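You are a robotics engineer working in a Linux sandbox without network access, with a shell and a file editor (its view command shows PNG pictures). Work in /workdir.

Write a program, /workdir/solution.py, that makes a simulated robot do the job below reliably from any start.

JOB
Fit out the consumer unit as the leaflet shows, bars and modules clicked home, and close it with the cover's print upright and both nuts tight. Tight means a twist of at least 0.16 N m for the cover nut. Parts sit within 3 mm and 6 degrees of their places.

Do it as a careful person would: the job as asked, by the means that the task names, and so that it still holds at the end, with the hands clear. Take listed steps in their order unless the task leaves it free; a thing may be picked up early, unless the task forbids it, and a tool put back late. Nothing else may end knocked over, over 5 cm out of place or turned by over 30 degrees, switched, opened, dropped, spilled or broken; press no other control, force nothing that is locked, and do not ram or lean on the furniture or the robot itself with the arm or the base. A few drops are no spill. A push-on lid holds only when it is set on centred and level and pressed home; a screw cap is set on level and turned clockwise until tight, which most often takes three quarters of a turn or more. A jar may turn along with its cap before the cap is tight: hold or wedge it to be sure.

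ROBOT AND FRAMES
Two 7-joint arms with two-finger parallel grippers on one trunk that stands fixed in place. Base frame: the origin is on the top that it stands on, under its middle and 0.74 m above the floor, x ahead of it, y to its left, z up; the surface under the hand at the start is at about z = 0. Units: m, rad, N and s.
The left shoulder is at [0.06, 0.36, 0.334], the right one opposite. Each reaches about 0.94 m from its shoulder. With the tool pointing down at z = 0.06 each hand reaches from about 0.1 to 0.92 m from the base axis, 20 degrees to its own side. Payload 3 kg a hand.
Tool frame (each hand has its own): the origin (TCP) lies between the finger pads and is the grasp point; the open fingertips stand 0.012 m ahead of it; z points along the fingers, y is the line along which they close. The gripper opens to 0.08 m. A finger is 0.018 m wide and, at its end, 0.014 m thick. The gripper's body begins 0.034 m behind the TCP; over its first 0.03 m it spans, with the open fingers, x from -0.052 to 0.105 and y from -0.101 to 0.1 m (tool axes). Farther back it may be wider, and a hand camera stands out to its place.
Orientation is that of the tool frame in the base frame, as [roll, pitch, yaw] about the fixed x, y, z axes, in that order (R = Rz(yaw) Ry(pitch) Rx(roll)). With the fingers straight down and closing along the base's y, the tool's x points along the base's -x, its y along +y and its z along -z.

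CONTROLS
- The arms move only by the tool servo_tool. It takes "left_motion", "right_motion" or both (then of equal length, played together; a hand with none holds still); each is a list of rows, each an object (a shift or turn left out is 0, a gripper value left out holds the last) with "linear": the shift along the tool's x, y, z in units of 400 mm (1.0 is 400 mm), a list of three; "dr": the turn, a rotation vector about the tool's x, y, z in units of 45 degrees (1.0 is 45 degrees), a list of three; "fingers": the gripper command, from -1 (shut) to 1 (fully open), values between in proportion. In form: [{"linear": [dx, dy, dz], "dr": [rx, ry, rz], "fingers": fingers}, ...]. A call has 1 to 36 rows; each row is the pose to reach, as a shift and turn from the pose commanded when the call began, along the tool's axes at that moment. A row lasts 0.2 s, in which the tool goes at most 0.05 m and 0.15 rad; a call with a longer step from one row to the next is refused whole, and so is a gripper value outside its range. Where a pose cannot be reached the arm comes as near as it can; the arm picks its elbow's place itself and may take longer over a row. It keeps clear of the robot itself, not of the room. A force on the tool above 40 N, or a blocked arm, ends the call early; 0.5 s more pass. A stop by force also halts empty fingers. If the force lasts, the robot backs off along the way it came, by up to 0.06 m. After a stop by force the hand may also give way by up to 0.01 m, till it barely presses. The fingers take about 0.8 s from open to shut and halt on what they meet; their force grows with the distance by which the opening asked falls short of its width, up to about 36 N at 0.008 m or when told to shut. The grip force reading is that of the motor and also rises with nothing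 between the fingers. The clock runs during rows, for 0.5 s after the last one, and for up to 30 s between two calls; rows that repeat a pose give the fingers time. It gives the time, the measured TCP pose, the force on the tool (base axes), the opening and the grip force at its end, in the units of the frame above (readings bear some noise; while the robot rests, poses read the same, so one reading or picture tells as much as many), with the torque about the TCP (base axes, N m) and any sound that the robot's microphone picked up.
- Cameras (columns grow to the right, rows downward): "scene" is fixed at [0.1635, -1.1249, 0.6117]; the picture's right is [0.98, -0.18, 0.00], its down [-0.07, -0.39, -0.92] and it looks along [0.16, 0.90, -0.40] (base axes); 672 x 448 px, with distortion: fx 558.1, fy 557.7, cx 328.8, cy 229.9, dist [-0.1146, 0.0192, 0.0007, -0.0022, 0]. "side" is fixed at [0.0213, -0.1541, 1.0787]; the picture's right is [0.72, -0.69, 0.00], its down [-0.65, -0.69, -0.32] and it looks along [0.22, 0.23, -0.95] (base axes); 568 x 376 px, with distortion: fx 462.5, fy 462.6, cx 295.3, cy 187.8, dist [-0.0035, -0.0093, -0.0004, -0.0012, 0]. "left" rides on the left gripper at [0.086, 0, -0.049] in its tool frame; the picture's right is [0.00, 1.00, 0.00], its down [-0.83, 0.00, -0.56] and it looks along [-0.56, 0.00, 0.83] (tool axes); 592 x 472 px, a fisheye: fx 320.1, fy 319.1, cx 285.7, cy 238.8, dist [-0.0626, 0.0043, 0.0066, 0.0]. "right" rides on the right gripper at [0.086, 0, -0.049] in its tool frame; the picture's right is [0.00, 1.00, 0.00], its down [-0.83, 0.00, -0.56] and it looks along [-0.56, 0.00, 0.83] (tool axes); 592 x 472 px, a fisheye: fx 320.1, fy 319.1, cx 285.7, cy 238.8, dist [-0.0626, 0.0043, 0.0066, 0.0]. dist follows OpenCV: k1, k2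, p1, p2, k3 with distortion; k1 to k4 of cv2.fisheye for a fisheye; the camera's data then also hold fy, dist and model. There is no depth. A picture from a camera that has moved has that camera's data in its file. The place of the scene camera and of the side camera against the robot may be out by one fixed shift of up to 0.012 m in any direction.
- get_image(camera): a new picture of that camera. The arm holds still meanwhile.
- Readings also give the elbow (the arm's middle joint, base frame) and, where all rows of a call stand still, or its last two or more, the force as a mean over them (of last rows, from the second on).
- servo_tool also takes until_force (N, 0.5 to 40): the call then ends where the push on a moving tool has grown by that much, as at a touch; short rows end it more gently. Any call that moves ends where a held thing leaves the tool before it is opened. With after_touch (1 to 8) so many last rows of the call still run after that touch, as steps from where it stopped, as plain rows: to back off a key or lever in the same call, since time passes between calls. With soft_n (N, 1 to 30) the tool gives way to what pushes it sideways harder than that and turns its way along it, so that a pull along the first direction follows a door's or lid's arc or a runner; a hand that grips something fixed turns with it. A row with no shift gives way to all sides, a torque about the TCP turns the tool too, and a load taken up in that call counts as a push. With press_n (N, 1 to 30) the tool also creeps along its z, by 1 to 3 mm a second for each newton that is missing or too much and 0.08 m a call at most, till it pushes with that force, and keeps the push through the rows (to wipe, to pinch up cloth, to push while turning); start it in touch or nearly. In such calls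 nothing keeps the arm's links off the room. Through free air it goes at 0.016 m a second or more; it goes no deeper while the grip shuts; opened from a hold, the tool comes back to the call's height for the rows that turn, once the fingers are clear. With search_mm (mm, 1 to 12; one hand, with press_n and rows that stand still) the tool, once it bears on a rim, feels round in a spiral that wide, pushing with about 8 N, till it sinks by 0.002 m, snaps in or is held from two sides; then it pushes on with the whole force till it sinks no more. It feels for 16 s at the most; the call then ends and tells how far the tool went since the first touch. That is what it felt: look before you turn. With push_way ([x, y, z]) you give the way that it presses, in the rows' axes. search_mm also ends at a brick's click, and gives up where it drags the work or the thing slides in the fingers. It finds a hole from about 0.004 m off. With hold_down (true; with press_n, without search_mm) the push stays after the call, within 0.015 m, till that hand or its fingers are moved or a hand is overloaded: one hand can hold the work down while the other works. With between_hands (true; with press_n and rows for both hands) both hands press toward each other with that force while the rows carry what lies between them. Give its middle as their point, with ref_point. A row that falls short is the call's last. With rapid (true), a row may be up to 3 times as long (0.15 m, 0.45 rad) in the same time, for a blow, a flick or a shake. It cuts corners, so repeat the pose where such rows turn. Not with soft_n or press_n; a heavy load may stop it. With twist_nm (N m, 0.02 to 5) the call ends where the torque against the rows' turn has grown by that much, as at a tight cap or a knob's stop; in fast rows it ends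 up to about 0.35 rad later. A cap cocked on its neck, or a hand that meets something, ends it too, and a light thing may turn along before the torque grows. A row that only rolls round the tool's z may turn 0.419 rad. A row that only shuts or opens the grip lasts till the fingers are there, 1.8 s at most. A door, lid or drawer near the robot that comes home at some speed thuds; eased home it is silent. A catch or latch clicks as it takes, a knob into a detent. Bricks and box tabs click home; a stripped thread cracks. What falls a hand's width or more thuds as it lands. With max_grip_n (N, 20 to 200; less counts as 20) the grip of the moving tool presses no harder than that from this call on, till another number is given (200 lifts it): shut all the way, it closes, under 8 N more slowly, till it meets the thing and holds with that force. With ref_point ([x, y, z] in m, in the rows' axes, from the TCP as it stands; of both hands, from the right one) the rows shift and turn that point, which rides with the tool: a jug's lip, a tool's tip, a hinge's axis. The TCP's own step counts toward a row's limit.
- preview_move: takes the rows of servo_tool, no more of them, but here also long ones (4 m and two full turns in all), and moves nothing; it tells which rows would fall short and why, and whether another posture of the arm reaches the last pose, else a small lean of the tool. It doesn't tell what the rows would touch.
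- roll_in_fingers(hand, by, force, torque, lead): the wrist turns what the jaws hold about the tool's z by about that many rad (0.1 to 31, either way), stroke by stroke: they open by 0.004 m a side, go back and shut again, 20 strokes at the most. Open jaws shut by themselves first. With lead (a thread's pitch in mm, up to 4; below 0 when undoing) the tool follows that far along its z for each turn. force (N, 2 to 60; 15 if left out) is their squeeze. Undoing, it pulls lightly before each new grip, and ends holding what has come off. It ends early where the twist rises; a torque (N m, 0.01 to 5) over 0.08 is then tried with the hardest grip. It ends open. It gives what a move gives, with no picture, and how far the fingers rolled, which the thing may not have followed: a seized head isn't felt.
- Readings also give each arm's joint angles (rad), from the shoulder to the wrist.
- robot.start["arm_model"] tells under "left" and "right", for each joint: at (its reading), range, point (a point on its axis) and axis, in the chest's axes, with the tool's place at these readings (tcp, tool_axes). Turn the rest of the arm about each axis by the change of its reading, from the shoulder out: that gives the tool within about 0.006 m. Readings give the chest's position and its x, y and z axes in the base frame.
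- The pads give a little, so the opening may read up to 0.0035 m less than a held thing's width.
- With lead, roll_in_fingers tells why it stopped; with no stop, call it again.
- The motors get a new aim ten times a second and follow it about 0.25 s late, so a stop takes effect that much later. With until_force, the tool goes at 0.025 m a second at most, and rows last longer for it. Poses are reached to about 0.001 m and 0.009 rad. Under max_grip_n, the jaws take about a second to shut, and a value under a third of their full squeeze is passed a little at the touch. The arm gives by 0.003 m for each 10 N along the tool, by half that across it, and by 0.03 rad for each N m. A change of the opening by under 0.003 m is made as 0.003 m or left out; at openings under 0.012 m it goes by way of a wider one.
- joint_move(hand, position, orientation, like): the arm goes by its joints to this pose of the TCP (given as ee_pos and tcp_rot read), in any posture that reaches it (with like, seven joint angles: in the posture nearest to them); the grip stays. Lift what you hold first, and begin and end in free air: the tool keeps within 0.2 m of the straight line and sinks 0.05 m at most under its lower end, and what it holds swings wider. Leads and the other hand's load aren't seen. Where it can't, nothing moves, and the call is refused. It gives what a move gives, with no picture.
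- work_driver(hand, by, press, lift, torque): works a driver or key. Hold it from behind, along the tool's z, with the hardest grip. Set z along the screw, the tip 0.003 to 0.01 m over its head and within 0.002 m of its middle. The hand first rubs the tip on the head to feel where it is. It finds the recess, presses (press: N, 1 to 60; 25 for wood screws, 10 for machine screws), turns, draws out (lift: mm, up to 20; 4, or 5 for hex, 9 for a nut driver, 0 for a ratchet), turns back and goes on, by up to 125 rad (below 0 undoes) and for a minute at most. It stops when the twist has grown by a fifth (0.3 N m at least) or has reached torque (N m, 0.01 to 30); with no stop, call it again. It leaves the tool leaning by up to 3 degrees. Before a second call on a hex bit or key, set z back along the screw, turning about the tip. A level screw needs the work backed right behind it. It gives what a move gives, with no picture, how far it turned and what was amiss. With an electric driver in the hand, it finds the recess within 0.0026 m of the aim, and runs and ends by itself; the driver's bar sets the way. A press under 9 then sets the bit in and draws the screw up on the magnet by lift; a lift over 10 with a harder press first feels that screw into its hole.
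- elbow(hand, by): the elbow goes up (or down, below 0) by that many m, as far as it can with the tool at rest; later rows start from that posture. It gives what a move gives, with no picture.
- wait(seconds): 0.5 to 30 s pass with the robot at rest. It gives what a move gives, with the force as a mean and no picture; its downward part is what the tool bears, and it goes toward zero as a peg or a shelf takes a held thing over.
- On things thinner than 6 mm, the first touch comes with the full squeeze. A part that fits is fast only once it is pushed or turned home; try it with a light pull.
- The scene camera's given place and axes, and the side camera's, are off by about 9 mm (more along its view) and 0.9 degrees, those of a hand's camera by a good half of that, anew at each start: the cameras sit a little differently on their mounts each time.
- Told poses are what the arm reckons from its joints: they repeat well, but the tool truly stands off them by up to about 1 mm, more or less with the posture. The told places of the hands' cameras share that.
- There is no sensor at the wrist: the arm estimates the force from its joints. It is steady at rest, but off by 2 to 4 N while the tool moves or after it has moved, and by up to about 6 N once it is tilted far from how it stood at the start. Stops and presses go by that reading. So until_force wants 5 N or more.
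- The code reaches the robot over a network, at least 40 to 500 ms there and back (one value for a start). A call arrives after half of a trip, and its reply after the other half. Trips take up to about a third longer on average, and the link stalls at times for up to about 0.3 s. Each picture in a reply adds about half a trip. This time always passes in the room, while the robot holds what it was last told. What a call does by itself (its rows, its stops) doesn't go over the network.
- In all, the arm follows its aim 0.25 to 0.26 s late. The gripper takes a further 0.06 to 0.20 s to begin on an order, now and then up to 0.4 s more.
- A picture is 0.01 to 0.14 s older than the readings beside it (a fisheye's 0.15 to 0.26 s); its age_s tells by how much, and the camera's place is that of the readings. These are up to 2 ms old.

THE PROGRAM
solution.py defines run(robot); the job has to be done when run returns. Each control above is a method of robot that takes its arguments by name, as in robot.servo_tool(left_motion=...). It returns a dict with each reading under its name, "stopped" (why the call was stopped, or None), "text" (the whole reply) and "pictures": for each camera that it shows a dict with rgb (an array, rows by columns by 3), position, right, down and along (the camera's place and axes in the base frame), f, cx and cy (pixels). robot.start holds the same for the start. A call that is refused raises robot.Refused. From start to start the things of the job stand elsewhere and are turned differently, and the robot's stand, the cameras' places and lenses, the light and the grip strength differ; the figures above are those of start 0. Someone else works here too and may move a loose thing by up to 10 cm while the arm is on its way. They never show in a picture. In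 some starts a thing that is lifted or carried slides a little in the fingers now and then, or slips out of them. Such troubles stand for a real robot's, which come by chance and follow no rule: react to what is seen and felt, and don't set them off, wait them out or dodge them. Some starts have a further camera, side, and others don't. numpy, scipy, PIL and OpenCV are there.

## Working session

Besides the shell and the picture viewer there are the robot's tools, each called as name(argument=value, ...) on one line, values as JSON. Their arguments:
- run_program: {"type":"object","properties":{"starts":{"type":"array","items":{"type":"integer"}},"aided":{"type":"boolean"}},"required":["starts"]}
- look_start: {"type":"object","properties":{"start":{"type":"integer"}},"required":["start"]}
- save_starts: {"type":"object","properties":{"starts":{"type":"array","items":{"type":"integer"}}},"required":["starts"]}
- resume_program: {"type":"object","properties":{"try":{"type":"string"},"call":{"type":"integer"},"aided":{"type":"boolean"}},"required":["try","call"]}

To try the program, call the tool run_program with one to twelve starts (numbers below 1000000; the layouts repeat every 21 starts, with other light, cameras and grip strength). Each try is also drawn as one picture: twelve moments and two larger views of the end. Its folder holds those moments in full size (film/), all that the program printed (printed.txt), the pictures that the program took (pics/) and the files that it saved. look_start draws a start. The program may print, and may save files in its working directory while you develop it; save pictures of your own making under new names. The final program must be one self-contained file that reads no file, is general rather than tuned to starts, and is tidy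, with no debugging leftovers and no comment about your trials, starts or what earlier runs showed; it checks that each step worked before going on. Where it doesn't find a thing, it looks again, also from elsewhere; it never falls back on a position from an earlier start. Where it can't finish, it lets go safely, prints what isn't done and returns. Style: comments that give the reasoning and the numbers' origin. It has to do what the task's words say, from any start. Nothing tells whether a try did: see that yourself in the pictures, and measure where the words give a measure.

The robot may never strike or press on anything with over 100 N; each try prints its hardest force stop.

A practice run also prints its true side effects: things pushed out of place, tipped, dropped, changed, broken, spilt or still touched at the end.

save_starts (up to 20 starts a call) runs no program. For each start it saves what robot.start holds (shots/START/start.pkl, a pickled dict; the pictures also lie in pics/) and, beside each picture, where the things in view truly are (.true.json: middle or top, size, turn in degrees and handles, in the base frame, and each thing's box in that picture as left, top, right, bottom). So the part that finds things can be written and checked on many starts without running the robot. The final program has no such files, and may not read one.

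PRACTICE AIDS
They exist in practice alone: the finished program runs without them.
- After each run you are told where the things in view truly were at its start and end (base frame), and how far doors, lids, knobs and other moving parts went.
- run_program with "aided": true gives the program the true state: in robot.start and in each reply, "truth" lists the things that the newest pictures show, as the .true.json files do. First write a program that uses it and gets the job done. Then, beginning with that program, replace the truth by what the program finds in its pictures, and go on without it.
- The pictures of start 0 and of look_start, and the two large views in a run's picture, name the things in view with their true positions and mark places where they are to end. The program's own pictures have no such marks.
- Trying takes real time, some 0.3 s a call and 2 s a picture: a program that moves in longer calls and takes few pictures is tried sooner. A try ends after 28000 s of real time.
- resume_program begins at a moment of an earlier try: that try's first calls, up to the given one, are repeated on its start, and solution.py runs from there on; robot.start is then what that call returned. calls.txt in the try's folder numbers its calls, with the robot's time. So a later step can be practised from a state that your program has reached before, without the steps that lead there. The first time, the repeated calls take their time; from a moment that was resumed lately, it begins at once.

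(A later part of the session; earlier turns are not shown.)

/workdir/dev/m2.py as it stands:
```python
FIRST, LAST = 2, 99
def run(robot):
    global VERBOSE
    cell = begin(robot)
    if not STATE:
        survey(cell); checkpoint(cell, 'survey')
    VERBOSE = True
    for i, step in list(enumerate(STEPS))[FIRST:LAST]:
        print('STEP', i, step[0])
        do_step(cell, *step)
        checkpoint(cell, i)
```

View /workdir/view/a.png

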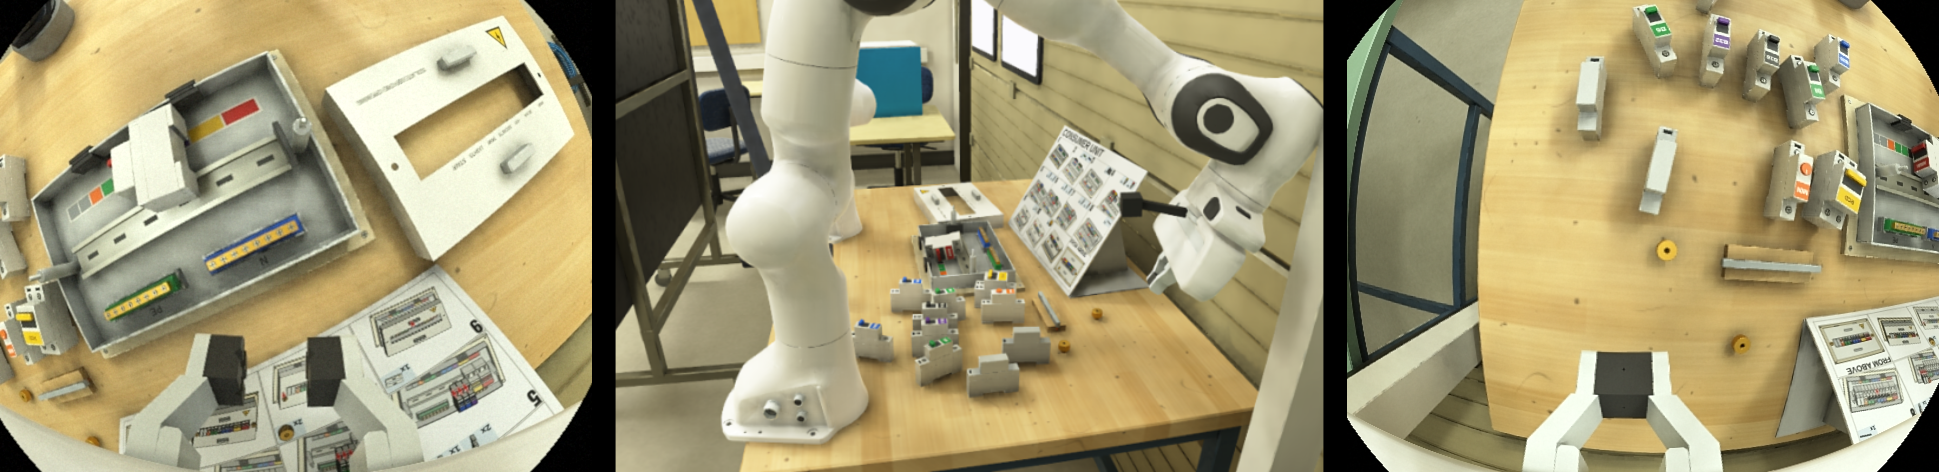

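```bash
cd /workdir; wc -l src/*.py dev/hook.py dev/m2.py; cat dev/mk.sh; cat src/a_base.py src/b_kin.py
```

```text
   79 src/a_base.py
  138 src/b_kin.py
  171 src/c_model.py
  165 src/d_vision.py
   74 src/e_find.py
  174 src/f_arm.py
   56 src/g_cell.py
  162 src/h_survey.py
  186 src/i_grasp.py
  218 src/j_handle.py
   97 src/k_seat.py
   32 src/y_run.py
   54 dev/hook.py
   11 dev/m2.py
 1617 total
#!/bin/bash
# mk.sh main.py [checkpoint.pkl]
cd /workdir; cat src/[a-y]_*.py dev/hook.py "$1" > solution.py
if [ -n "$2" ]; then python3 -c "
import sys,base64,zlib,pickle
b=open('$2','rb').read(); print('resume at call',pickle.loads(b)['n'],file=sys.stderr); print('STATE =',repr(base64.b64encode(zlib.compress(b)).decode()))" >> solution.py; fi
python3 -m py_compile solution.py
import itertools

import cv2
import numpy as np
from scipy.ndimage import gaussian_filter1d
from scipy.optimize import least_squares
from scipy.spatial.transform import Rotation

MM = 0.001
DEG = np.pi / 180
UP = np.array([0.0, 0.0, 1.0])


class Trouble(Exception):
    """A step did not work; the caller may try it again another way."""


# ---------------------------------------------------------------- poses (4 x 4 matrices)

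def turn(axis, angle):
    """Rotation matrices about x, y or z (0, 1, 2) for any array of angles."""
    angle = np.asarray(angle, float)
    i, j = (axis + 1) % 3, (axis + 2) % 3
    R = np.zeros(angle.shape + (3, 3))
    R[..., axis, axis] = 1
    R[..., i, i] = R[..., j, j] = np.cos(angle)
    R[..., j, i] = np.sin(angle)
    R[..., i, j] = -R[..., j, i]
    return R


def pose(p=(0, 0, 0), R=None):
    T = np.eye(4)
    T[:3, 3] = p
    if R is not None:
        T[:3, :3] = R
    return T


def flat(x, y, yaw, z=0.0):
    return pose((x, y, z), turn(2, yaw))


def twist(v):
    """The pose for a shift v[:3] and a rotation vector v[3:]."""
    return pose(v[:3], cv2.Rodrigues(np.array(v[3:6], float))[0])


def untwist(T):
    return np.r_[T[:3, 3], Rotation.from_matrix(T[:3, :3]).as_rotvec()]


def inv(T):
    return pose(-T[:3, :3].T @ T[:3, 3], T[:3, :3].T)


def apply(T, points):
    return np.asarray(points) @ T[:3, :3].T + T[:3, 3]


def moved(T, shift):
    return pose(T[:3, 3] + shift, T[:3, :3])


def raised(T, dz):
    return moved(T, UP * dz)


def yaw_of(T):
    return np.arctan2(T[1, 0], T[0, 0])


def wrap(angle, period=2 * np.pi):
    return (angle + period / 2) % period - period / 2


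def downward(yaw, lean=0.0):
    """Tool pointing down with its camera toward `yaw`; a positive lean lifts the camera's side."""
    return turn(2, yaw) @ turn(1, -lean) @ np.diag([1.0, -1.0, -1.0])


# ---------------------------------------------------------------- kinematics and clearance

# Link lengths, as the distances between the axes in robot.start["arm_model"].
UPPER, FORE, CRANK, WRIST, REACH = 0.316, 0.384, 0.0825, 0.088, 0.2072

# Balls (x, y, z, radius in mm) that fill the right arm's links; the left arm is its mirror image.
BASE_BALLS = [(-50, y, -300, 75) for y in (-25, 25)] + [(0, 0, z, 82 if z < -280 else 65) for z in range(-320, -90, 35)]
SHOULDER_BALLS = [(0, -15, -95, 60), (0, -40, -50, 60), (0, -70, 0, 60), (0, 0, 0, 60), (0, 70, 0, 60)]
UPPER_BALLS = [(0, 0, 70, 72), (0, 0, 130, 62), (0, 0, 185, 60), (0, 0, 235, 60), (40, 25, 275, 60),
               (82, 55, 316, 56), (82, -55, 316, 56)]
FORE_BALLS = [(0, 0, -330, 68), (0, 0, -270, 60), (0, 0, -220, 58), (0, 45, -170, 45), (0, 80, -120, 35),
              (0, 80, -65, 42), (0, 80, 0, 50), (0, 0, 0, 50)]
WRIST_BALLS = [(-45, -15, 0, 55), (-88, 0, -38, 47), (-88, 0, 15, 47)]
# The hand, in the tool frame: flange and its button, body, the box on -x, the camera on its stalk.
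HAND_BALLS = ([(0, 0, -140, 46), (0, 0, -110, 42), (-42, -42, -125, 30)]
              + [(0, y, -75, 29) for y in range(-72, 73, 36)] + [(0, y, -51, 17) for y in range(-88, 89, 22)]
              + [(-37, y, z, 18) for y in (-8, 8) for z in (-56, -70)]
              + [(91, 0, -56, 19), (68, 0, -68, 10), (48, 0, -80, 10)])
SHUT = 0.0
OPEN = 0.08


def finger_balls(opening):
    """Each finger is 18 mm wide and 14 thick up to 6 mm behind the TCP, and spreads outward from there."""
    return [(x, side * (opening / MM / 2 + y), z, r) for side in (-1, 1) for x in (-2.5, 2.5)
            for y, z, r in ((7, 5.5, 7), (7, -2, 7.5), (11, -13, 8.5), (16, -26, 10))]


def balls(rows):
    return np.array(rows, float).reshape(-1, 4) * MM


def carry_balls(R, origin, local):
    """Local balls riding on frames (R, origin) -> array [frame, ball, 4]."""
    centres = np.einsum('nij,kj->nki', R, local[:, :3]) + origin[:, None]
    return np.concatenate([centres, np.broadcast_to(local[:, 3:], centres.shape[:2] + (1,))], axis=2)


def ball_gap(a, b):
    """Smallest gap between two sets of balls, for each leading index."""
    apart = np.linalg.norm(a[..., :, None, :3] - b[..., None, :, :3], axis=-1)
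    return (apart - a[..., :, None, 3] - b[..., None, :, 3]).min(axis=(-1, -2))


def box_gap(spheres, solids):
    """Smallest gap between balls and a list of boxes (pose of the middle, half sizes), for each leading index."""
    poses, halves = np.array([s[0] for s in solids]), np.array([s[1] for s in solids])
    local = (spheres[..., None, :, :3] - poses[:, None, :3, 3]) @ poses[:, :3, :3]
    out = np.abs(local) - halves[:, None]
    apart = np.linalg.norm(np.maximum(out, 0), axis=-1) + np.minimum(out.max(axis=-1), 0)
    return (apart - spheres[..., None, :, 3]).min(axis=(-1, -2))


def solid(T, x0, x1, y0, y1, z0, z1):
    """A box given by its bounds in mm in the frame T."""
    low, high = np.array([x0, y0, z0]) * MM, np.array([x1, y1, z1]) * MM
    return T @ pose((low + high) / 2), (high - low) / 2


class Chain:
    """One arm's geometry. The joints turn about z, y, z, y, z, y, z of the stretched, upright arm."""

    def __init__(self, start, side):
        model = start['arm_model'][side]
        self.limits = np.array(model['range'])
        self.shoulder = np.array(start['chest position']) + model['point'][0]
        self.mirror = np.array([1.0, 1.0 if side == 'right' else -1.0, 1.0])

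    def frames(self, q):
        """Axes and origins of shoulder, upper arm, forearm, wrist and tool, before mirroring."""
        R1 = turn(2, q[:, 0])
        R3 = R1 @ turn(1, q[:, 1]) @ turn(2, q[:, 2])
        R4 = R3 @ turn(1, q[:, 3])
        R5 = R4 @ turn(2, q[:, 4])
        R6 = R5 @ turn(1, q[:, 5])
        wrist = R3 @ [CRANK, 0, UPPER] + R4 @ [-CRANK, 0, FORE]
        zero = np.zeros_like(wrist)
        return (R1, zero), (R3, zero), (R5, wrist), (R6, wrist), (R6 @ turn(2, q[:, 6]), wrist + R6 @ [-WRIST, 0, REACH])

    def tool(self, q):
        R, p = self.frames(np.array([q]))[-1]
        return pose(p[0] * self.mirror + self.shoulder, R[0] * np.outer(self.mirror, self.mirror))

    def body(self, q, extra):
        """Balls of trunk, upper arm, forearm, wrist and hand; `extra` are fingers and load in the tool frame."""
        frames = self.frames(q)
        hand = np.r_[balls(HAND_BALLS), extra * np.r_[self.mirror, 1]]
        still = np.broadcast_to(np.eye(3), frames[0][0].shape), frames[0][1]
        local = [balls(b) for b in (BASE_BALLS, SHOULDER_BALLS, UPPER_BALLS, FORE_BALLS, WRIST_BALLS)] + [hand]
        parts = [carry_balls(*f, b) * np.r_[self.mirror, 1] + np.r_[self.shoulder, 0]
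                 for f, b in zip((still,) + frames, local)]
        return [np.concatenate(parts[:2], axis=1)] + parts[2:]

    def postures(self, T, count=72):
        """All postures that reach T, in closed form, for `count` angles of the last joint."""
        R = T[:3, :3] * np.outer(self.mirror, self.mirror)
        hub = (T[:3, 3] - self.shoulder) * self.mirror - REACH * R[:, 2]
        q7 = np.arange(count) * 2 * np.pi / count - np.arctan2(hub @ R[:, 1], hub @ R[:, 0])
        R6 = R @ turn(2, -q7)
        v = np.einsum('nij,ni->nj', R6, hub + WRIST * R6[:, :, 0])
        a, b = np.hypot(CRANK, UPPER), np.hypot(CRANK, FORE)
        with np.errstate(invalid='ignore'):
            q4 = np.arctan2(CRANK, UPPER) + np.arctan2(CRANK, FORE) + np.arccos(((v * v).sum(1) - a * a - b * b) / (2 * a * b))
            v4 = turn(1, -q4) @ [CRANK, 0, UPPER] + [-CRANK, 0, FORE]
            swing = np.arcsin(-v[:, 1] / v4[:, 0])
        found = []
        for q5 in (swing, np.pi - swing):
            q6 = np.arctan2(v4[:, 0] * np.cos(q5), v4[:, 2]) - np.arctan2(v[:, 0], v[:, 2])
            R3 = R6 @ turn(1, -q6) @ turn(2, -q5) @ turn(1, -q4)
            for s in (1, -1):
                found.append(np.c_[np.arctan2(s * R3[:, 1, 2], s * R3[:, 0, 2]), s * np.arccos(np.clip(R3[:, 2, 2], -1, 1)),
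                                   np.arctan2(s * R3[:, 2, 1], -s * R3[:, 2, 0]), q4, q5, q6, q7])
        middle = self.limits.mean(axis=1)
        q = np.concatenate(found)
        q = wrap(q[np.isfinite(q).all(axis=1)] - middle) + middle
        return q[self.slack(q) > 0]

    def follow(self, q, T):
        """The posture for a nearby pose that is reached from q with the least joint motion."""
        for _ in range(3):
            R, p = self.frames(q + np.r_[np.zeros((1, 7)), 1e-5 * np.eye(7)])[-1]
            slopes = np.c_[p[1:] - p[0], 0.2 * Rotation.from_matrix(R[1:] @ R[0].T).as_rotvec()].T / 1e-5
            spin = Rotation.from_matrix(T[:3, :3] * np.outer(self.mirror, self.mirror) @ R[0].T).as_rotvec()
            miss = np.r_[(T[:3, 3] - self.shoulder) * self.mirror - p[0], 0.2 * spin]
            q = q + slopes.T @ np.linalg.solve(slopes @ slopes.T + 1e-5 * np.eye(6), miss)
        return q

    def slack(self, q):
        """How far the joint nearest to its end is from it."""
        return np.minimum(q - self.limits[:, 0], self.limits[:, 1] - q).min(axis=-1)

    def own_gap(self, body):
        trunk, upper, fore, wrist, hand = body
        far = np.concatenate([fore[:, 3:], wrist, hand], axis=1)
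        return np.minimum.reduce([ball_gap(far, trunk), ball_gap(far[:, 3:], upper[:, :4]),
                                  ball_gap(hand[:, 3:], fore[:, :6]) + 0.01])
```

```bash
cd /workdir; cat src/c_model.py src/d_vision.py
```

```text
# ---------------------------------------------------------------- the things of the job

# Colours of upward faces after white balance, with the floor of the case as 1.
PAINT = {'case': (1, 1, 1), 'light': (1.28, 1.28, 1.28), 'white': (1.45, 1.45, 1.45), 'dark': (0.44, 0.44, 0.44),
         'black': (0.36, 0.35, 0.35), 'hole': (0.25, 0.24, 0.23), 'slate': (0.92, 0.93, 0.96),
         'red': (1.1, 0.38, 0.35), 'yellow': (1.33, 1.07, 0.27), 'purple': (0.65, 0.46, 0.9), 'blue': (0.35, 0.6, 1.2),
         'green': (0.35, 0.87, 0.47), 'orange': (1.42, 0.73, 0.39), 'navy': (0.27, 0.33, 0.62), 'moss': (0.28, 0.56, 0.26),
         'brass': (1.25, 1.0, 0.5), 'nut': (1.1, 0.76, 0.24), 'wood': (1.0, 0.84, 0.57), 'board': (1.0, 0.93, 0.78), 'hidden': (0, 0, 0)}
PAINTS = list(PAINT)
COLOURS = np.array([PAINT[name] for name in PAINTS], np.float32)
SIDE_SHADE = np.array([0.63, 0.61, 0.56])  # upright faces get less light, partly off the wood

# All measures are in mm, taken from calibrated hand-camera pictures. In a thing's own frame x runs to the
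# right and y away from the viewer as the leaflet shows it, and z = 0 is its underside.
PITCH = 18.0
RAIL_SEAT, POCKET_SEAT, NOTCH_SEAT = 22.0, 25.0, 21.0
SHOULDER, NOSE = 44.5, 66.0
STUD_X, POST_TOP, STUD_TOP = 134.0, 78.0, 92.0
POCKET_X, POCKET_Y, NOTCH_X, WALL_Y, SLOT_Y = 60.0, 62.0, 60.0, -88.5, -36.5
COVER_TOP, NUT_TOP = 37.6, 15.0
# The leaflet's row, from the end stop to the right; the strip in the case repeats it.
ROW = [('red', -99), ('yellow', -63), ('purple', -36), ('blue', -18), ('blue', 0), ('black', 18), ('green', 36),
       ('green', 54), ('orange', 72), ('blank', 90), ('blank', 108)]


def block(paint, x, y, half_x, half_y, z0, z1, round_=False, edges=True):
    return x - half_x, y - half_y, z0, x + half_x, y + half_y, z1, PAINTS.index(paint), round_, edges


def patch(paint, x, y, half_x, half_y, z, round_=False, edges=True):
    return block(paint, x, y, half_x, half_y, z - 0.1, z, round_, edges)


class Shape:
    """Upright boxes and cylinders with their paint: enough to predict a picture and to keep clear of the thing."""

    def __init__(self, blocks):
        rows = np.array(blocks, float)
        self.low, self.high = rows[:, :3] * MM, rows[:, 3:6] * MM
        self.paint, self.round, self.edged = rows[:, 6].astype(int), rows[:, 7] > 0, rows[:, 8] > 0
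        self.middle, self.half = (self.low + self.high) / 2, (self.high - self.low) / 2
        self.bulky = self.half[:, 2] > 0.5 * MM

    def solids(self, T):
        return [(T @ pose(m), h) for m, h in zip(self.middle[self.bulky], self.half[self.bulky])]

    def bounds(self, T):
        return solid(T, *np.c_[self.low.min(axis=0), self.high.max(axis=0)].ravel() / MM)

    def wire(self, T):
        """Points along the edges of the box around the whole shape, as balls without size."""
        ticks = np.array(list(itertools.product(np.linspace(0, 1, 7), repeat=3)))
        ticks = ticks[(ticks % 1 == 0).sum(axis=1) >= 2]
        points = self.low.min(axis=0) * (1 - ticks) + self.high.max(axis=0) * ticks
        return np.c_[apply(T, points), np.zeros(len(points))]

    def cast(self, origin, rays):
        """Distance, paint and surface normal where rays (in the shape's frame) first meet it."""
        origin = np.broadcast_to(origin, rays.shape)
        rays = np.where(np.abs(rays) < 1e-9, 1e-9, rays)
        a, b = (self.low - origin[:, None]) / rays[:, None], (self.high - origin[:, None]) / rays[:, None]
        enter, leave = np.minimum(a, b), np.maximum(a, b)
        if self.round.any():
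            off, way = origin[:, None, :2] - self.middle[self.round, :2], rays[:, None, :2]
            square = (way ** 2).sum(-1)
            mid = -(off * way).sum(-1) / square
            spare = (self.half[self.round, 0] ** 2 - ((off + mid[..., None] * way) ** 2).sum(-1)) / square
            span = np.sign(spare) * np.sqrt(np.abs(spare))
            enter[:, self.round, :2], leave[:, self.round, :2] = (mid - span)[..., None], (mid + span)[..., None]
        near = enter.max(axis=2)
        near[(near > leave.min(axis=2)) | (near < 0)] = np.inf
        every, first = np.arange(len(rays)), near.argmin(axis=1)
        face = np.eye(3)[enter[every, first].argmax(axis=1)]
        return near[every, first], self.paint[first], -face * np.sign(rays)

    def outline(self, eye, step):
        """Points along the edges and their directions; a cylinder's flanks are where `eye` sees them."""
        points, ways = [], []
        for m, h, is_round, bulky in zip(*(a[self.edged] for a in (self.middle, self.half, self.round, self.bulky))):
            lines = []
            if is_round:
                angles = np.linspace(0, 2 * np.pi, max(8, int(2 * np.pi * h[0] / step)), endpoint=False)
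                radial = np.c_[np.cos(angles), np.sin(angles), 0 * angles]
                points.append(m + radial * h[0] + UP * h[2])
                ways.append(np.cross(UP, radial))
                across = np.cross(UP, eye - m)
                lines = [(m + s * h[0] * across / np.linalg.norm(across), 2) for s in (-1, 1) if bulky]
            else:
                for signs in itertools.product((-1, 0, 1), repeat=3):
                    if signs.count(0) == 1 and (bulky or signs[2] == 1):
                        lines.append((m + h * signs, signs.index(0)))
            for centre, axis in lines:
                count = int(np.clip(2 * h[axis] / step, 1, 30))
                way = np.tile(np.eye(3)[axis], (count, 1))
                points.append(centre + way * ((np.arange(count) + 1) / (count + 1) * 2 - 1)[:, None] * h[axis])
                ways.append(way)
        return np.concatenate(points), np.concatenate(ways)


def module_shape(colour):
    poles = (-PITCH / 2, PITCH / 2) if colour in ('red', 'yellow') else (0,)
    half = len(poles) * PITCH / 2 - 0.2
    blocks = [block('light', 0, 0, half, 41, 6, SHOULDER), block('light', 0, 0, half, 22.5, SHOULDER, NOSE)]
    blocks += [block('light', 0, y, half, 11.5, 0, 6, edges=False) for y in (-29.5, 29.5)]
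    blocks += [patch('hole', x, SLOT_Y, 4.25, 1.75, SHOULDER + 0.15) for x in poles]
    if colour == 'blank':
        return Shape(blocks)
    blocks += [patch('dark', x, y, 3.75, 3.75, SHOULDER + 0.4, True) for x in poles for y in (32, -28.5)]
    blocks.append(patch(colour, 0, 13.5, half - 0.75, 7.5, NOSE + 0.9))
    if colour == 'orange':
        return Shape(blocks + [block(colour, 0, -8, 6, 6, NOSE, 70, True)])
    return Shape(blocks + [patch('dark', 0, -7, half - 2.5, 9, NOSE + 0.9),
                           block(colour, 0, -11.75, half - 2.8, 3.25, NOSE, 73, edges=False)])


def unit_shape():
    blocks = [block('board', 0, 0, 157, 102, 0, 12, edges=False), block('case', 0, 0, 142, 87, 12, 15, edges=False),
              block('case', 0, -WALL_Y, 145, 1.5, 12, 45), block('case', 0, WALL_Y, 47, 1.5, 12, 45),
              block('case', 2, 0, 120, 12.5, 15, 20.5, edges=False), block('black', -119.5, 0, 2, 21, 15, 49, edges=False),
              patch('white', 0, -55, 117.5, 8, 15.2, edges=False)]
    for s, colour in ((-1, 'blue'), (1, 'green')):
        blocks += [block('case', s * 143.5, 0, 1.5, 87, 12, 45), block('case', s * 109, WALL_Y, 36, 1.5, 12, 45),
                   block('case', s * NOTCH_X, WALL_Y, 13, 1.5, 12, NOTCH_SEAT, edges=False),
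                   block('case', 2, s * 15, 120, 2.5, 15, 27.5, edges=False),
                   block('light', s * STUD_X, 0, 6, 6, 15, POST_TOP, True, False),
                   block('light', s * STUD_X, 0, 2.5, 2.5, POST_TOP, STUD_TOP, True, False),
                   block('case', s * POCKET_X, POCKET_Y, 44, 8, 15, POCKET_SEAT, edges=False),
                   patch(colour, s * POCKET_X, POCKET_Y, 41, 6, POCKET_SEAT + 0.1)]
        for r in (-1, 1):
            blocks += [block('case', s * POCKET_X, POCKET_Y + r * 9.25, 46.5, 1.25, 15, 28, edges=False),
                       block('case', s * POCKET_X + r * 45.25, POCKET_Y, 1.25, 8, 15, 28, edges=False)]
    blocks += [patch('dark', x, 0, 8, 2.5, 20.6) for x in range(-100, 101, 40)]
    blocks += [patch('slate' if colour == 'blank' else colour, x, -55, 17 if x < -50 else 8, 7, 15.3) for colour, x in ROW]
    return Shape(blocks)


def bar_shape(colour):
    return Shape([block(colour, 0, 0, 43, 7, 0, 14), block('brass', 0, 0, 40, 4, 14, 22)])


def cover_shape():
    blocks = [patch('yellow', -100, -68, 7, 7, COVER_TOP + 0.2, True, False)]
    for s in (-1, 1):
        blocks += [block('white', 0, s * 56.8, 145.5, 33.6, COVER_TOP - 3, COVER_TOP),
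                   block('white', s * 131.85, 0, 13.65, 23.2, COVER_TOP - 3, COVER_TOP),
                   block('white', 0, s * 88.9, 145.5, 1.5, 0, COVER_TOP - 3, edges=False),
                   block('white', s * 144, 0, 1.5, 87, 0, COVER_TOP - 3, edges=False),
                   block('light', 0, s * 60, 26, 6, COVER_TOP, 56, edges=False),
                   patch('hole', s * STUD_X, 0, 3.5, 3.5, COVER_TOP + 0.1, True)]
    return Shape(blocks)


MODULES, BARS = list(dict(ROW)), ['neutral', 'earth']
SHAPES = {colour: module_shape(colour) for colour in MODULES}
SHAPES.update(
    unit=unit_shape(), cover=cover_shape(), neutral=bar_shape('navy'), earth=bar_shape('moss'),
    inlet=Shape([block('black', 0, y, 15.2, 2.3, 0, 24) for y in (-4.5, 4.5)] + [block('black', 0, 0, 12, 2.2, 0, 24)]),
    comb=Shape([block('slate', 0, 0, 62, 4, 10, 21)] + [block('brass', x, 0, 3, 0.75, 0, 10) for x in range(-54, 55, 18)]),
    nut=Shape([block('nut', 0, 0, 9.5, 9.5, 5, NUT_TOP, True), block('nut', 0, 0, 6, 6, 0, 5, True, False),
               patch('hole', 0, 0, 2.5, 2.5, NUT_TOP + 0.1, True)]))
TABLE = Shape([block('wood', 400, 0, 450, 750, -40, 0, edges=False)])


def hand_shape(opening):
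    """What the hand hides from its own camera, with a little to spare."""
    y = opening / MM / 2
    return Shape([block('hidden', 0, 0, 22, 104, -100, -32)]
                 + [block('hidden', 0, s * (y + 7.5), 10.5, 8.3, -12, 13.5) for s in (-1, 1)]
                 + [block('hidden', 0, s * (y + 15), 12, 14, -36, -7) for s in (-1, 1)])


# ---------------------------------------------------------------- pictures

def tone(colour):
    """Brightness, red-green and blue-green as logarithms, so that shade shifts only the first, which counts less."""
    return (np.log(colour + 0.06) @ np.array([[0.16, 1, 0], [0.16, -1, -1], [0.16, 0, 1]])).astype(np.float32)


class View:
    """One fisheye picture with the camera's pose, and the hand that it shows."""

    def __init__(self, picture, tool, opening, mount, white):
        self.rgb = picture['rgb'].astype(np.float32)
        self.told = pose(picture['position'], np.array([picture['right'], picture['down'], picture['along']]).T)
        self.focal, self.centre = np.array([picture['f'], picture['fy']]), np.array([picture['cx'], picture['cy']])
        self.lens = np.r_[np.asarray(picture['dist'])[::-1], 1]
        self.tool, self.hand = tool, (hand_shape(opening), tool)
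        self.correct(mount, white)
        pixels = np.dstack(np.meshgrid(np.arange(0, 592, 8), np.arange(0, 472, 8))).reshape(-1, 2) + 3.5
        clear = self.shows(pixels) & np.isinf(trace([self.hand], self, self.rays(pixels))[0])
        clear = cv2.resize(clear.reshape(59, 74).astype(np.float32), self.rgb.shape[1::-1], interpolation=cv2.INTER_NEAREST)
        self.clear = cv2.erode(clear, np.ones((11, 11)))  # 1 where the picture shows the room, not the hand

    def correct(self, mount, white):
        self.T = self.told @ mount
        self.eye = self.T[:3, 3]
        self.image = (self.rgb / white).astype(np.float32)
        self.tones = tone(self.image)

    def project(self, points):
        p = (points - self.eye) @ self.T[:3, :3]
        off_axis = np.hypot(p[..., 0], p[..., 1]) + 1e-12
        angle = np.arctan2(off_axis, p[..., 2])
        return p[..., :2] * (angle * np.polyval(self.lens, angle ** 2) / off_axis)[..., None] * self.focal + self.centre

    def rays(self, pixels):
        xy = (pixels - self.centre) / self.focal
        bent = np.hypot(xy[:, 0], xy[:, 1]) + 1e-12
        angle = bent
        for _ in range(6):
            angle = bent / np.polyval(self.lens, angle ** 2)
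        return np.c_[xy * (np.sin(angle) / bent)[:, None], np.cos(angle)] @ self.T[:3, :3].T

    def shows(self, pixels):
        """Inside the frame and inside the lens's circle (radius about 310 pixels)."""
        return (((pixels > 4) & (pixels < np.array(self.rgb.shape[1::-1]) - 5)).all(axis=-1)
                & (np.linalg.norm(pixels - self.centre, axis=-1) < 300))


def sample(image, pixels):
    rows = pixels.reshape(-1, pixels.shape[-2], 2).astype(np.float32)
    values = cv2.remap(image, rows, None, cv2.INTER_LINEAR, borderMode=cv2.BORDER_REPLICATE)
    return values.reshape(pixels.shape[:-1] + image.shape[2:])


def trace(scene, view, rays):
    """Distance, paint and expected colour along a view's rays into a list of (shape, pose)."""
    depth, paint, facing_up = np.full(len(rays), np.inf), np.full(len(rays), PAINTS.index('hidden')), np.zeros((len(rays), 1))
    for shape, T in scene:
        d, p, normal = shape.cast(apply(inv(T), view.eye), rays @ T[:3, :3])
        nearer = d < depth
        depth[nearer], paint[nearer], facing_up[nearer] = d[nearer], p[nearer], normal[nearer] @ T[2:3, :3].T
    # Right under the hand, upward faces get less than half of the light.
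    x, y, z = apply(inv(view.tool), view.eye + np.minimum(depth, 1)[:, None] * rays).T
    light = 1 - 0.55 * np.exp(-(x / 0.025) ** 2 - (y / 0.08) ** 2 - (z / 0.06) ** 2)
    return depth, paint, tone(COLOURS[paint] * np.where(facing_up > 0.6, light[:, None], SIDE_SHADE))


class Edges:
    """The edge points of a shape that a view should show, each with the step in colour expected across it."""

    def __init__(self, view, shape, T, others):
        self.view = view
        eye = apply(inv(T), view.eye)
        points, ways = shape.outline(eye, max(2 * MM, np.linalg.norm(eye) / 60))
        pixels = view.project(apply(T, points))
        along = view.project(apply(T, points + ways * MM)) - pixels
        length = np.linalg.norm(along, axis=1)
        keep = view.shows(pixels) & (length > 0.25)
        points, pixels, across = points[keep], pixels[keep], (along[:, ::-1] * [1, -1] / (length[:, None] + 1e-9))[keep]
        probes = pixels + np.array([-2.2, -0.3, 0.3, 2.2])[:, None, None] * across
        scene = [(shape, T), view.hand, (TABLE, np.eye(4))] + others
        depth, paint, colour = (a.reshape((4, len(points)) + a.shape[1:])
                                for a in trace(scene, view, view.rays(probes.reshape(-1, 2))))
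        step = colour[2] - colour[1]
        size = np.linalg.norm(step, axis=1)
        wide = np.linalg.norm(colour[3] - colour[0] - step, axis=1) < 0.5 * size
        bare = depth[1:3].min(axis=0) > np.linalg.norm(points - eye, axis=1) - 2 * MM
        keep = bare & wide & (size > 0.17) & (paint != PAINTS.index('hidden')).all(axis=0)
        self.points, self.across, self.step, self.size = points[keep], across[keep], step[keep], size[keep]

    def likeness(self, seen):
        """0 to 1: how well steps in colour (edge points on the last axis but one) match the expected ones."""
        match = (seen * self.step).sum(axis=-1) / self.size
        cosine = match / (np.linalg.norm(seen, axis=-1) + 1e-6)
        return np.clip(match / (0.35 * self.size), 0, 1) * np.clip(2.5 * cosine - 0.75, 0, 1)

    def support(self, poses, reach=2.0):
        """For each pose, the share of the edges that the picture has within about `reach` pixels."""
        pixels = self.view.project(np.einsum('nij,kj->nki', poses[:, :3, :3], self.points) + poses[:, None, :3, 3])
        tones = cv2.GaussianBlur(self.view.tones, (0, 0), 0.4 * reach)
        return self.likeness(sample(tones, pixels + reach * self.across) - sample(tones, pixels - reach * self.across)).mean(axis=1)

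    def offsets(self, T, reach):
        """How many pixels each edge lies off its predicted place, and how far to trust that."""
        steps = np.arange(-reach - 2.5, reach + 2.51, 0.5)
        lines = self.view.project(apply(T, self.points)) + steps[:, None, None] * self.across
        profile = sum(sample(self.view.image, lines + k * self.across[:, ::-1] * [1, -1]) for k in (-1, 0, 1)) / 3
        slope = np.linalg.norm(gaussian_filter1d(profile, 1.8, axis=0, order=1, mode='nearest'), axis=-1)
        before, top, after = slope[3:-5], slope[4:-4], slope[5:-3]
        trust = (top > before) * (top >= after) * self.likeness(tone(profile[8:]) - tone(profile[:-8]))
        best = (trust * np.sqrt(top) * np.exp(-0.5 * (steps[4:-4, None] / reach) ** 2)).argmax(axis=0)
        before, top, after, trust = (a[best, np.arange(len(best))] for a in (before, top, after, trust))
        between = np.clip(0.5 * (before - after) / np.minimum(before - 2 * top + after, -1e-9), -1, 1)
        return steps[best + 4] + 0.5 * between, trust * np.clip(top / 0.06, 0, 1)


def fit(views, shape, T, others, spread, reaches=(5, 3, 2, 1.5), frame=None):
    """Move a shape's pose till its edges lie on those in the views.

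    `spread` is how far T may be off in shift and turn, in the axes of `frame` (the thing's own if left out).
    Returns the pose and the share of its edges found there.
    """
    frame = T if frame is None else frame
    spread = np.asarray(spread, float)
    change = np.zeros(6)

    def placed(v):
        return frame @ twist(v * spread) @ inv(frame) @ T

    for reach in reaches:
        edges = [e for e in (Edges(view, shape, placed(change), others) for view in views) if len(e.points)]
        if sum(len(e.points) for e in edges) < 8:
            return T, 0.0
        offset, trust = np.concatenate([e.offsets(placed(change), reach) for e in edges], axis=1)

        def positions(v):
            return np.concatenate([(e.view.project(apply(placed(v), e.points)) * e.across).sum(axis=1) for e in edges])

        slopes = (np.array([positions(change + 0.01 * d) for d in np.eye(6)]) - positions(change)).T / 0.01
        step = np.zeros(6)
        for scale in reach * np.array([1, 0.5, 0.35, 0.3, 0.3]):
            # Neighbouring points share their errors, so each counts as if it were good to 1.5 pixels.
            weight = trust / (1 + ((offset - slopes @ step) / scale) ** 2) ** 2 / 1.5 ** 2
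            step = np.linalg.solve(slopes.T * weight @ slopes + np.eye(6), slopes.T * weight @ offset - change)
        change = change + step
    T = placed(change)
    return T, np.average([e.support(T[None])[0] for e in edges], weights=[len(e.points) for e in edges])


def scan(views, shape, T, others, shifts, reach=3.0, frame=None):
    """The best of many changes (rows of shift and turn, in `frame`) to a pose, as a start for fit."""
    frame = T if frame is None else frame
    changes = np.tile(np.eye(4), (len(shifts), 1, 1))
    changes[:, :3, :3], changes[:, :3, 3] = Rotation.from_rotvec(shifts[:, 3:]).as_matrix(), shifts[:, :3]
    poses = frame @ changes @ (inv(frame) @ T)
    edges = [Edges(view, shape, T, others) for view in views]
    score = np.zeros(len(poses)) + sum(e.support(poses, reach) * len(e.points) for e in edges if len(e.points))
    return poses[(score * (1 - 0.05 * np.abs(shifts[:, :3]).sum(axis=1) / np.abs(shifts[:, :3]).max())).argmax()]


def grid(x=(0,), y=(0,), z=(0,), roll=(0,), pitch=(0,), yaw=(0,)):
    """All combinations of shifts (mm) and turns (degrees)."""
    return np.array(list(itertools.product(x, y, z, roll, pitch, yaw))) * ([MM] * 3 + [DEG] * 3)
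```

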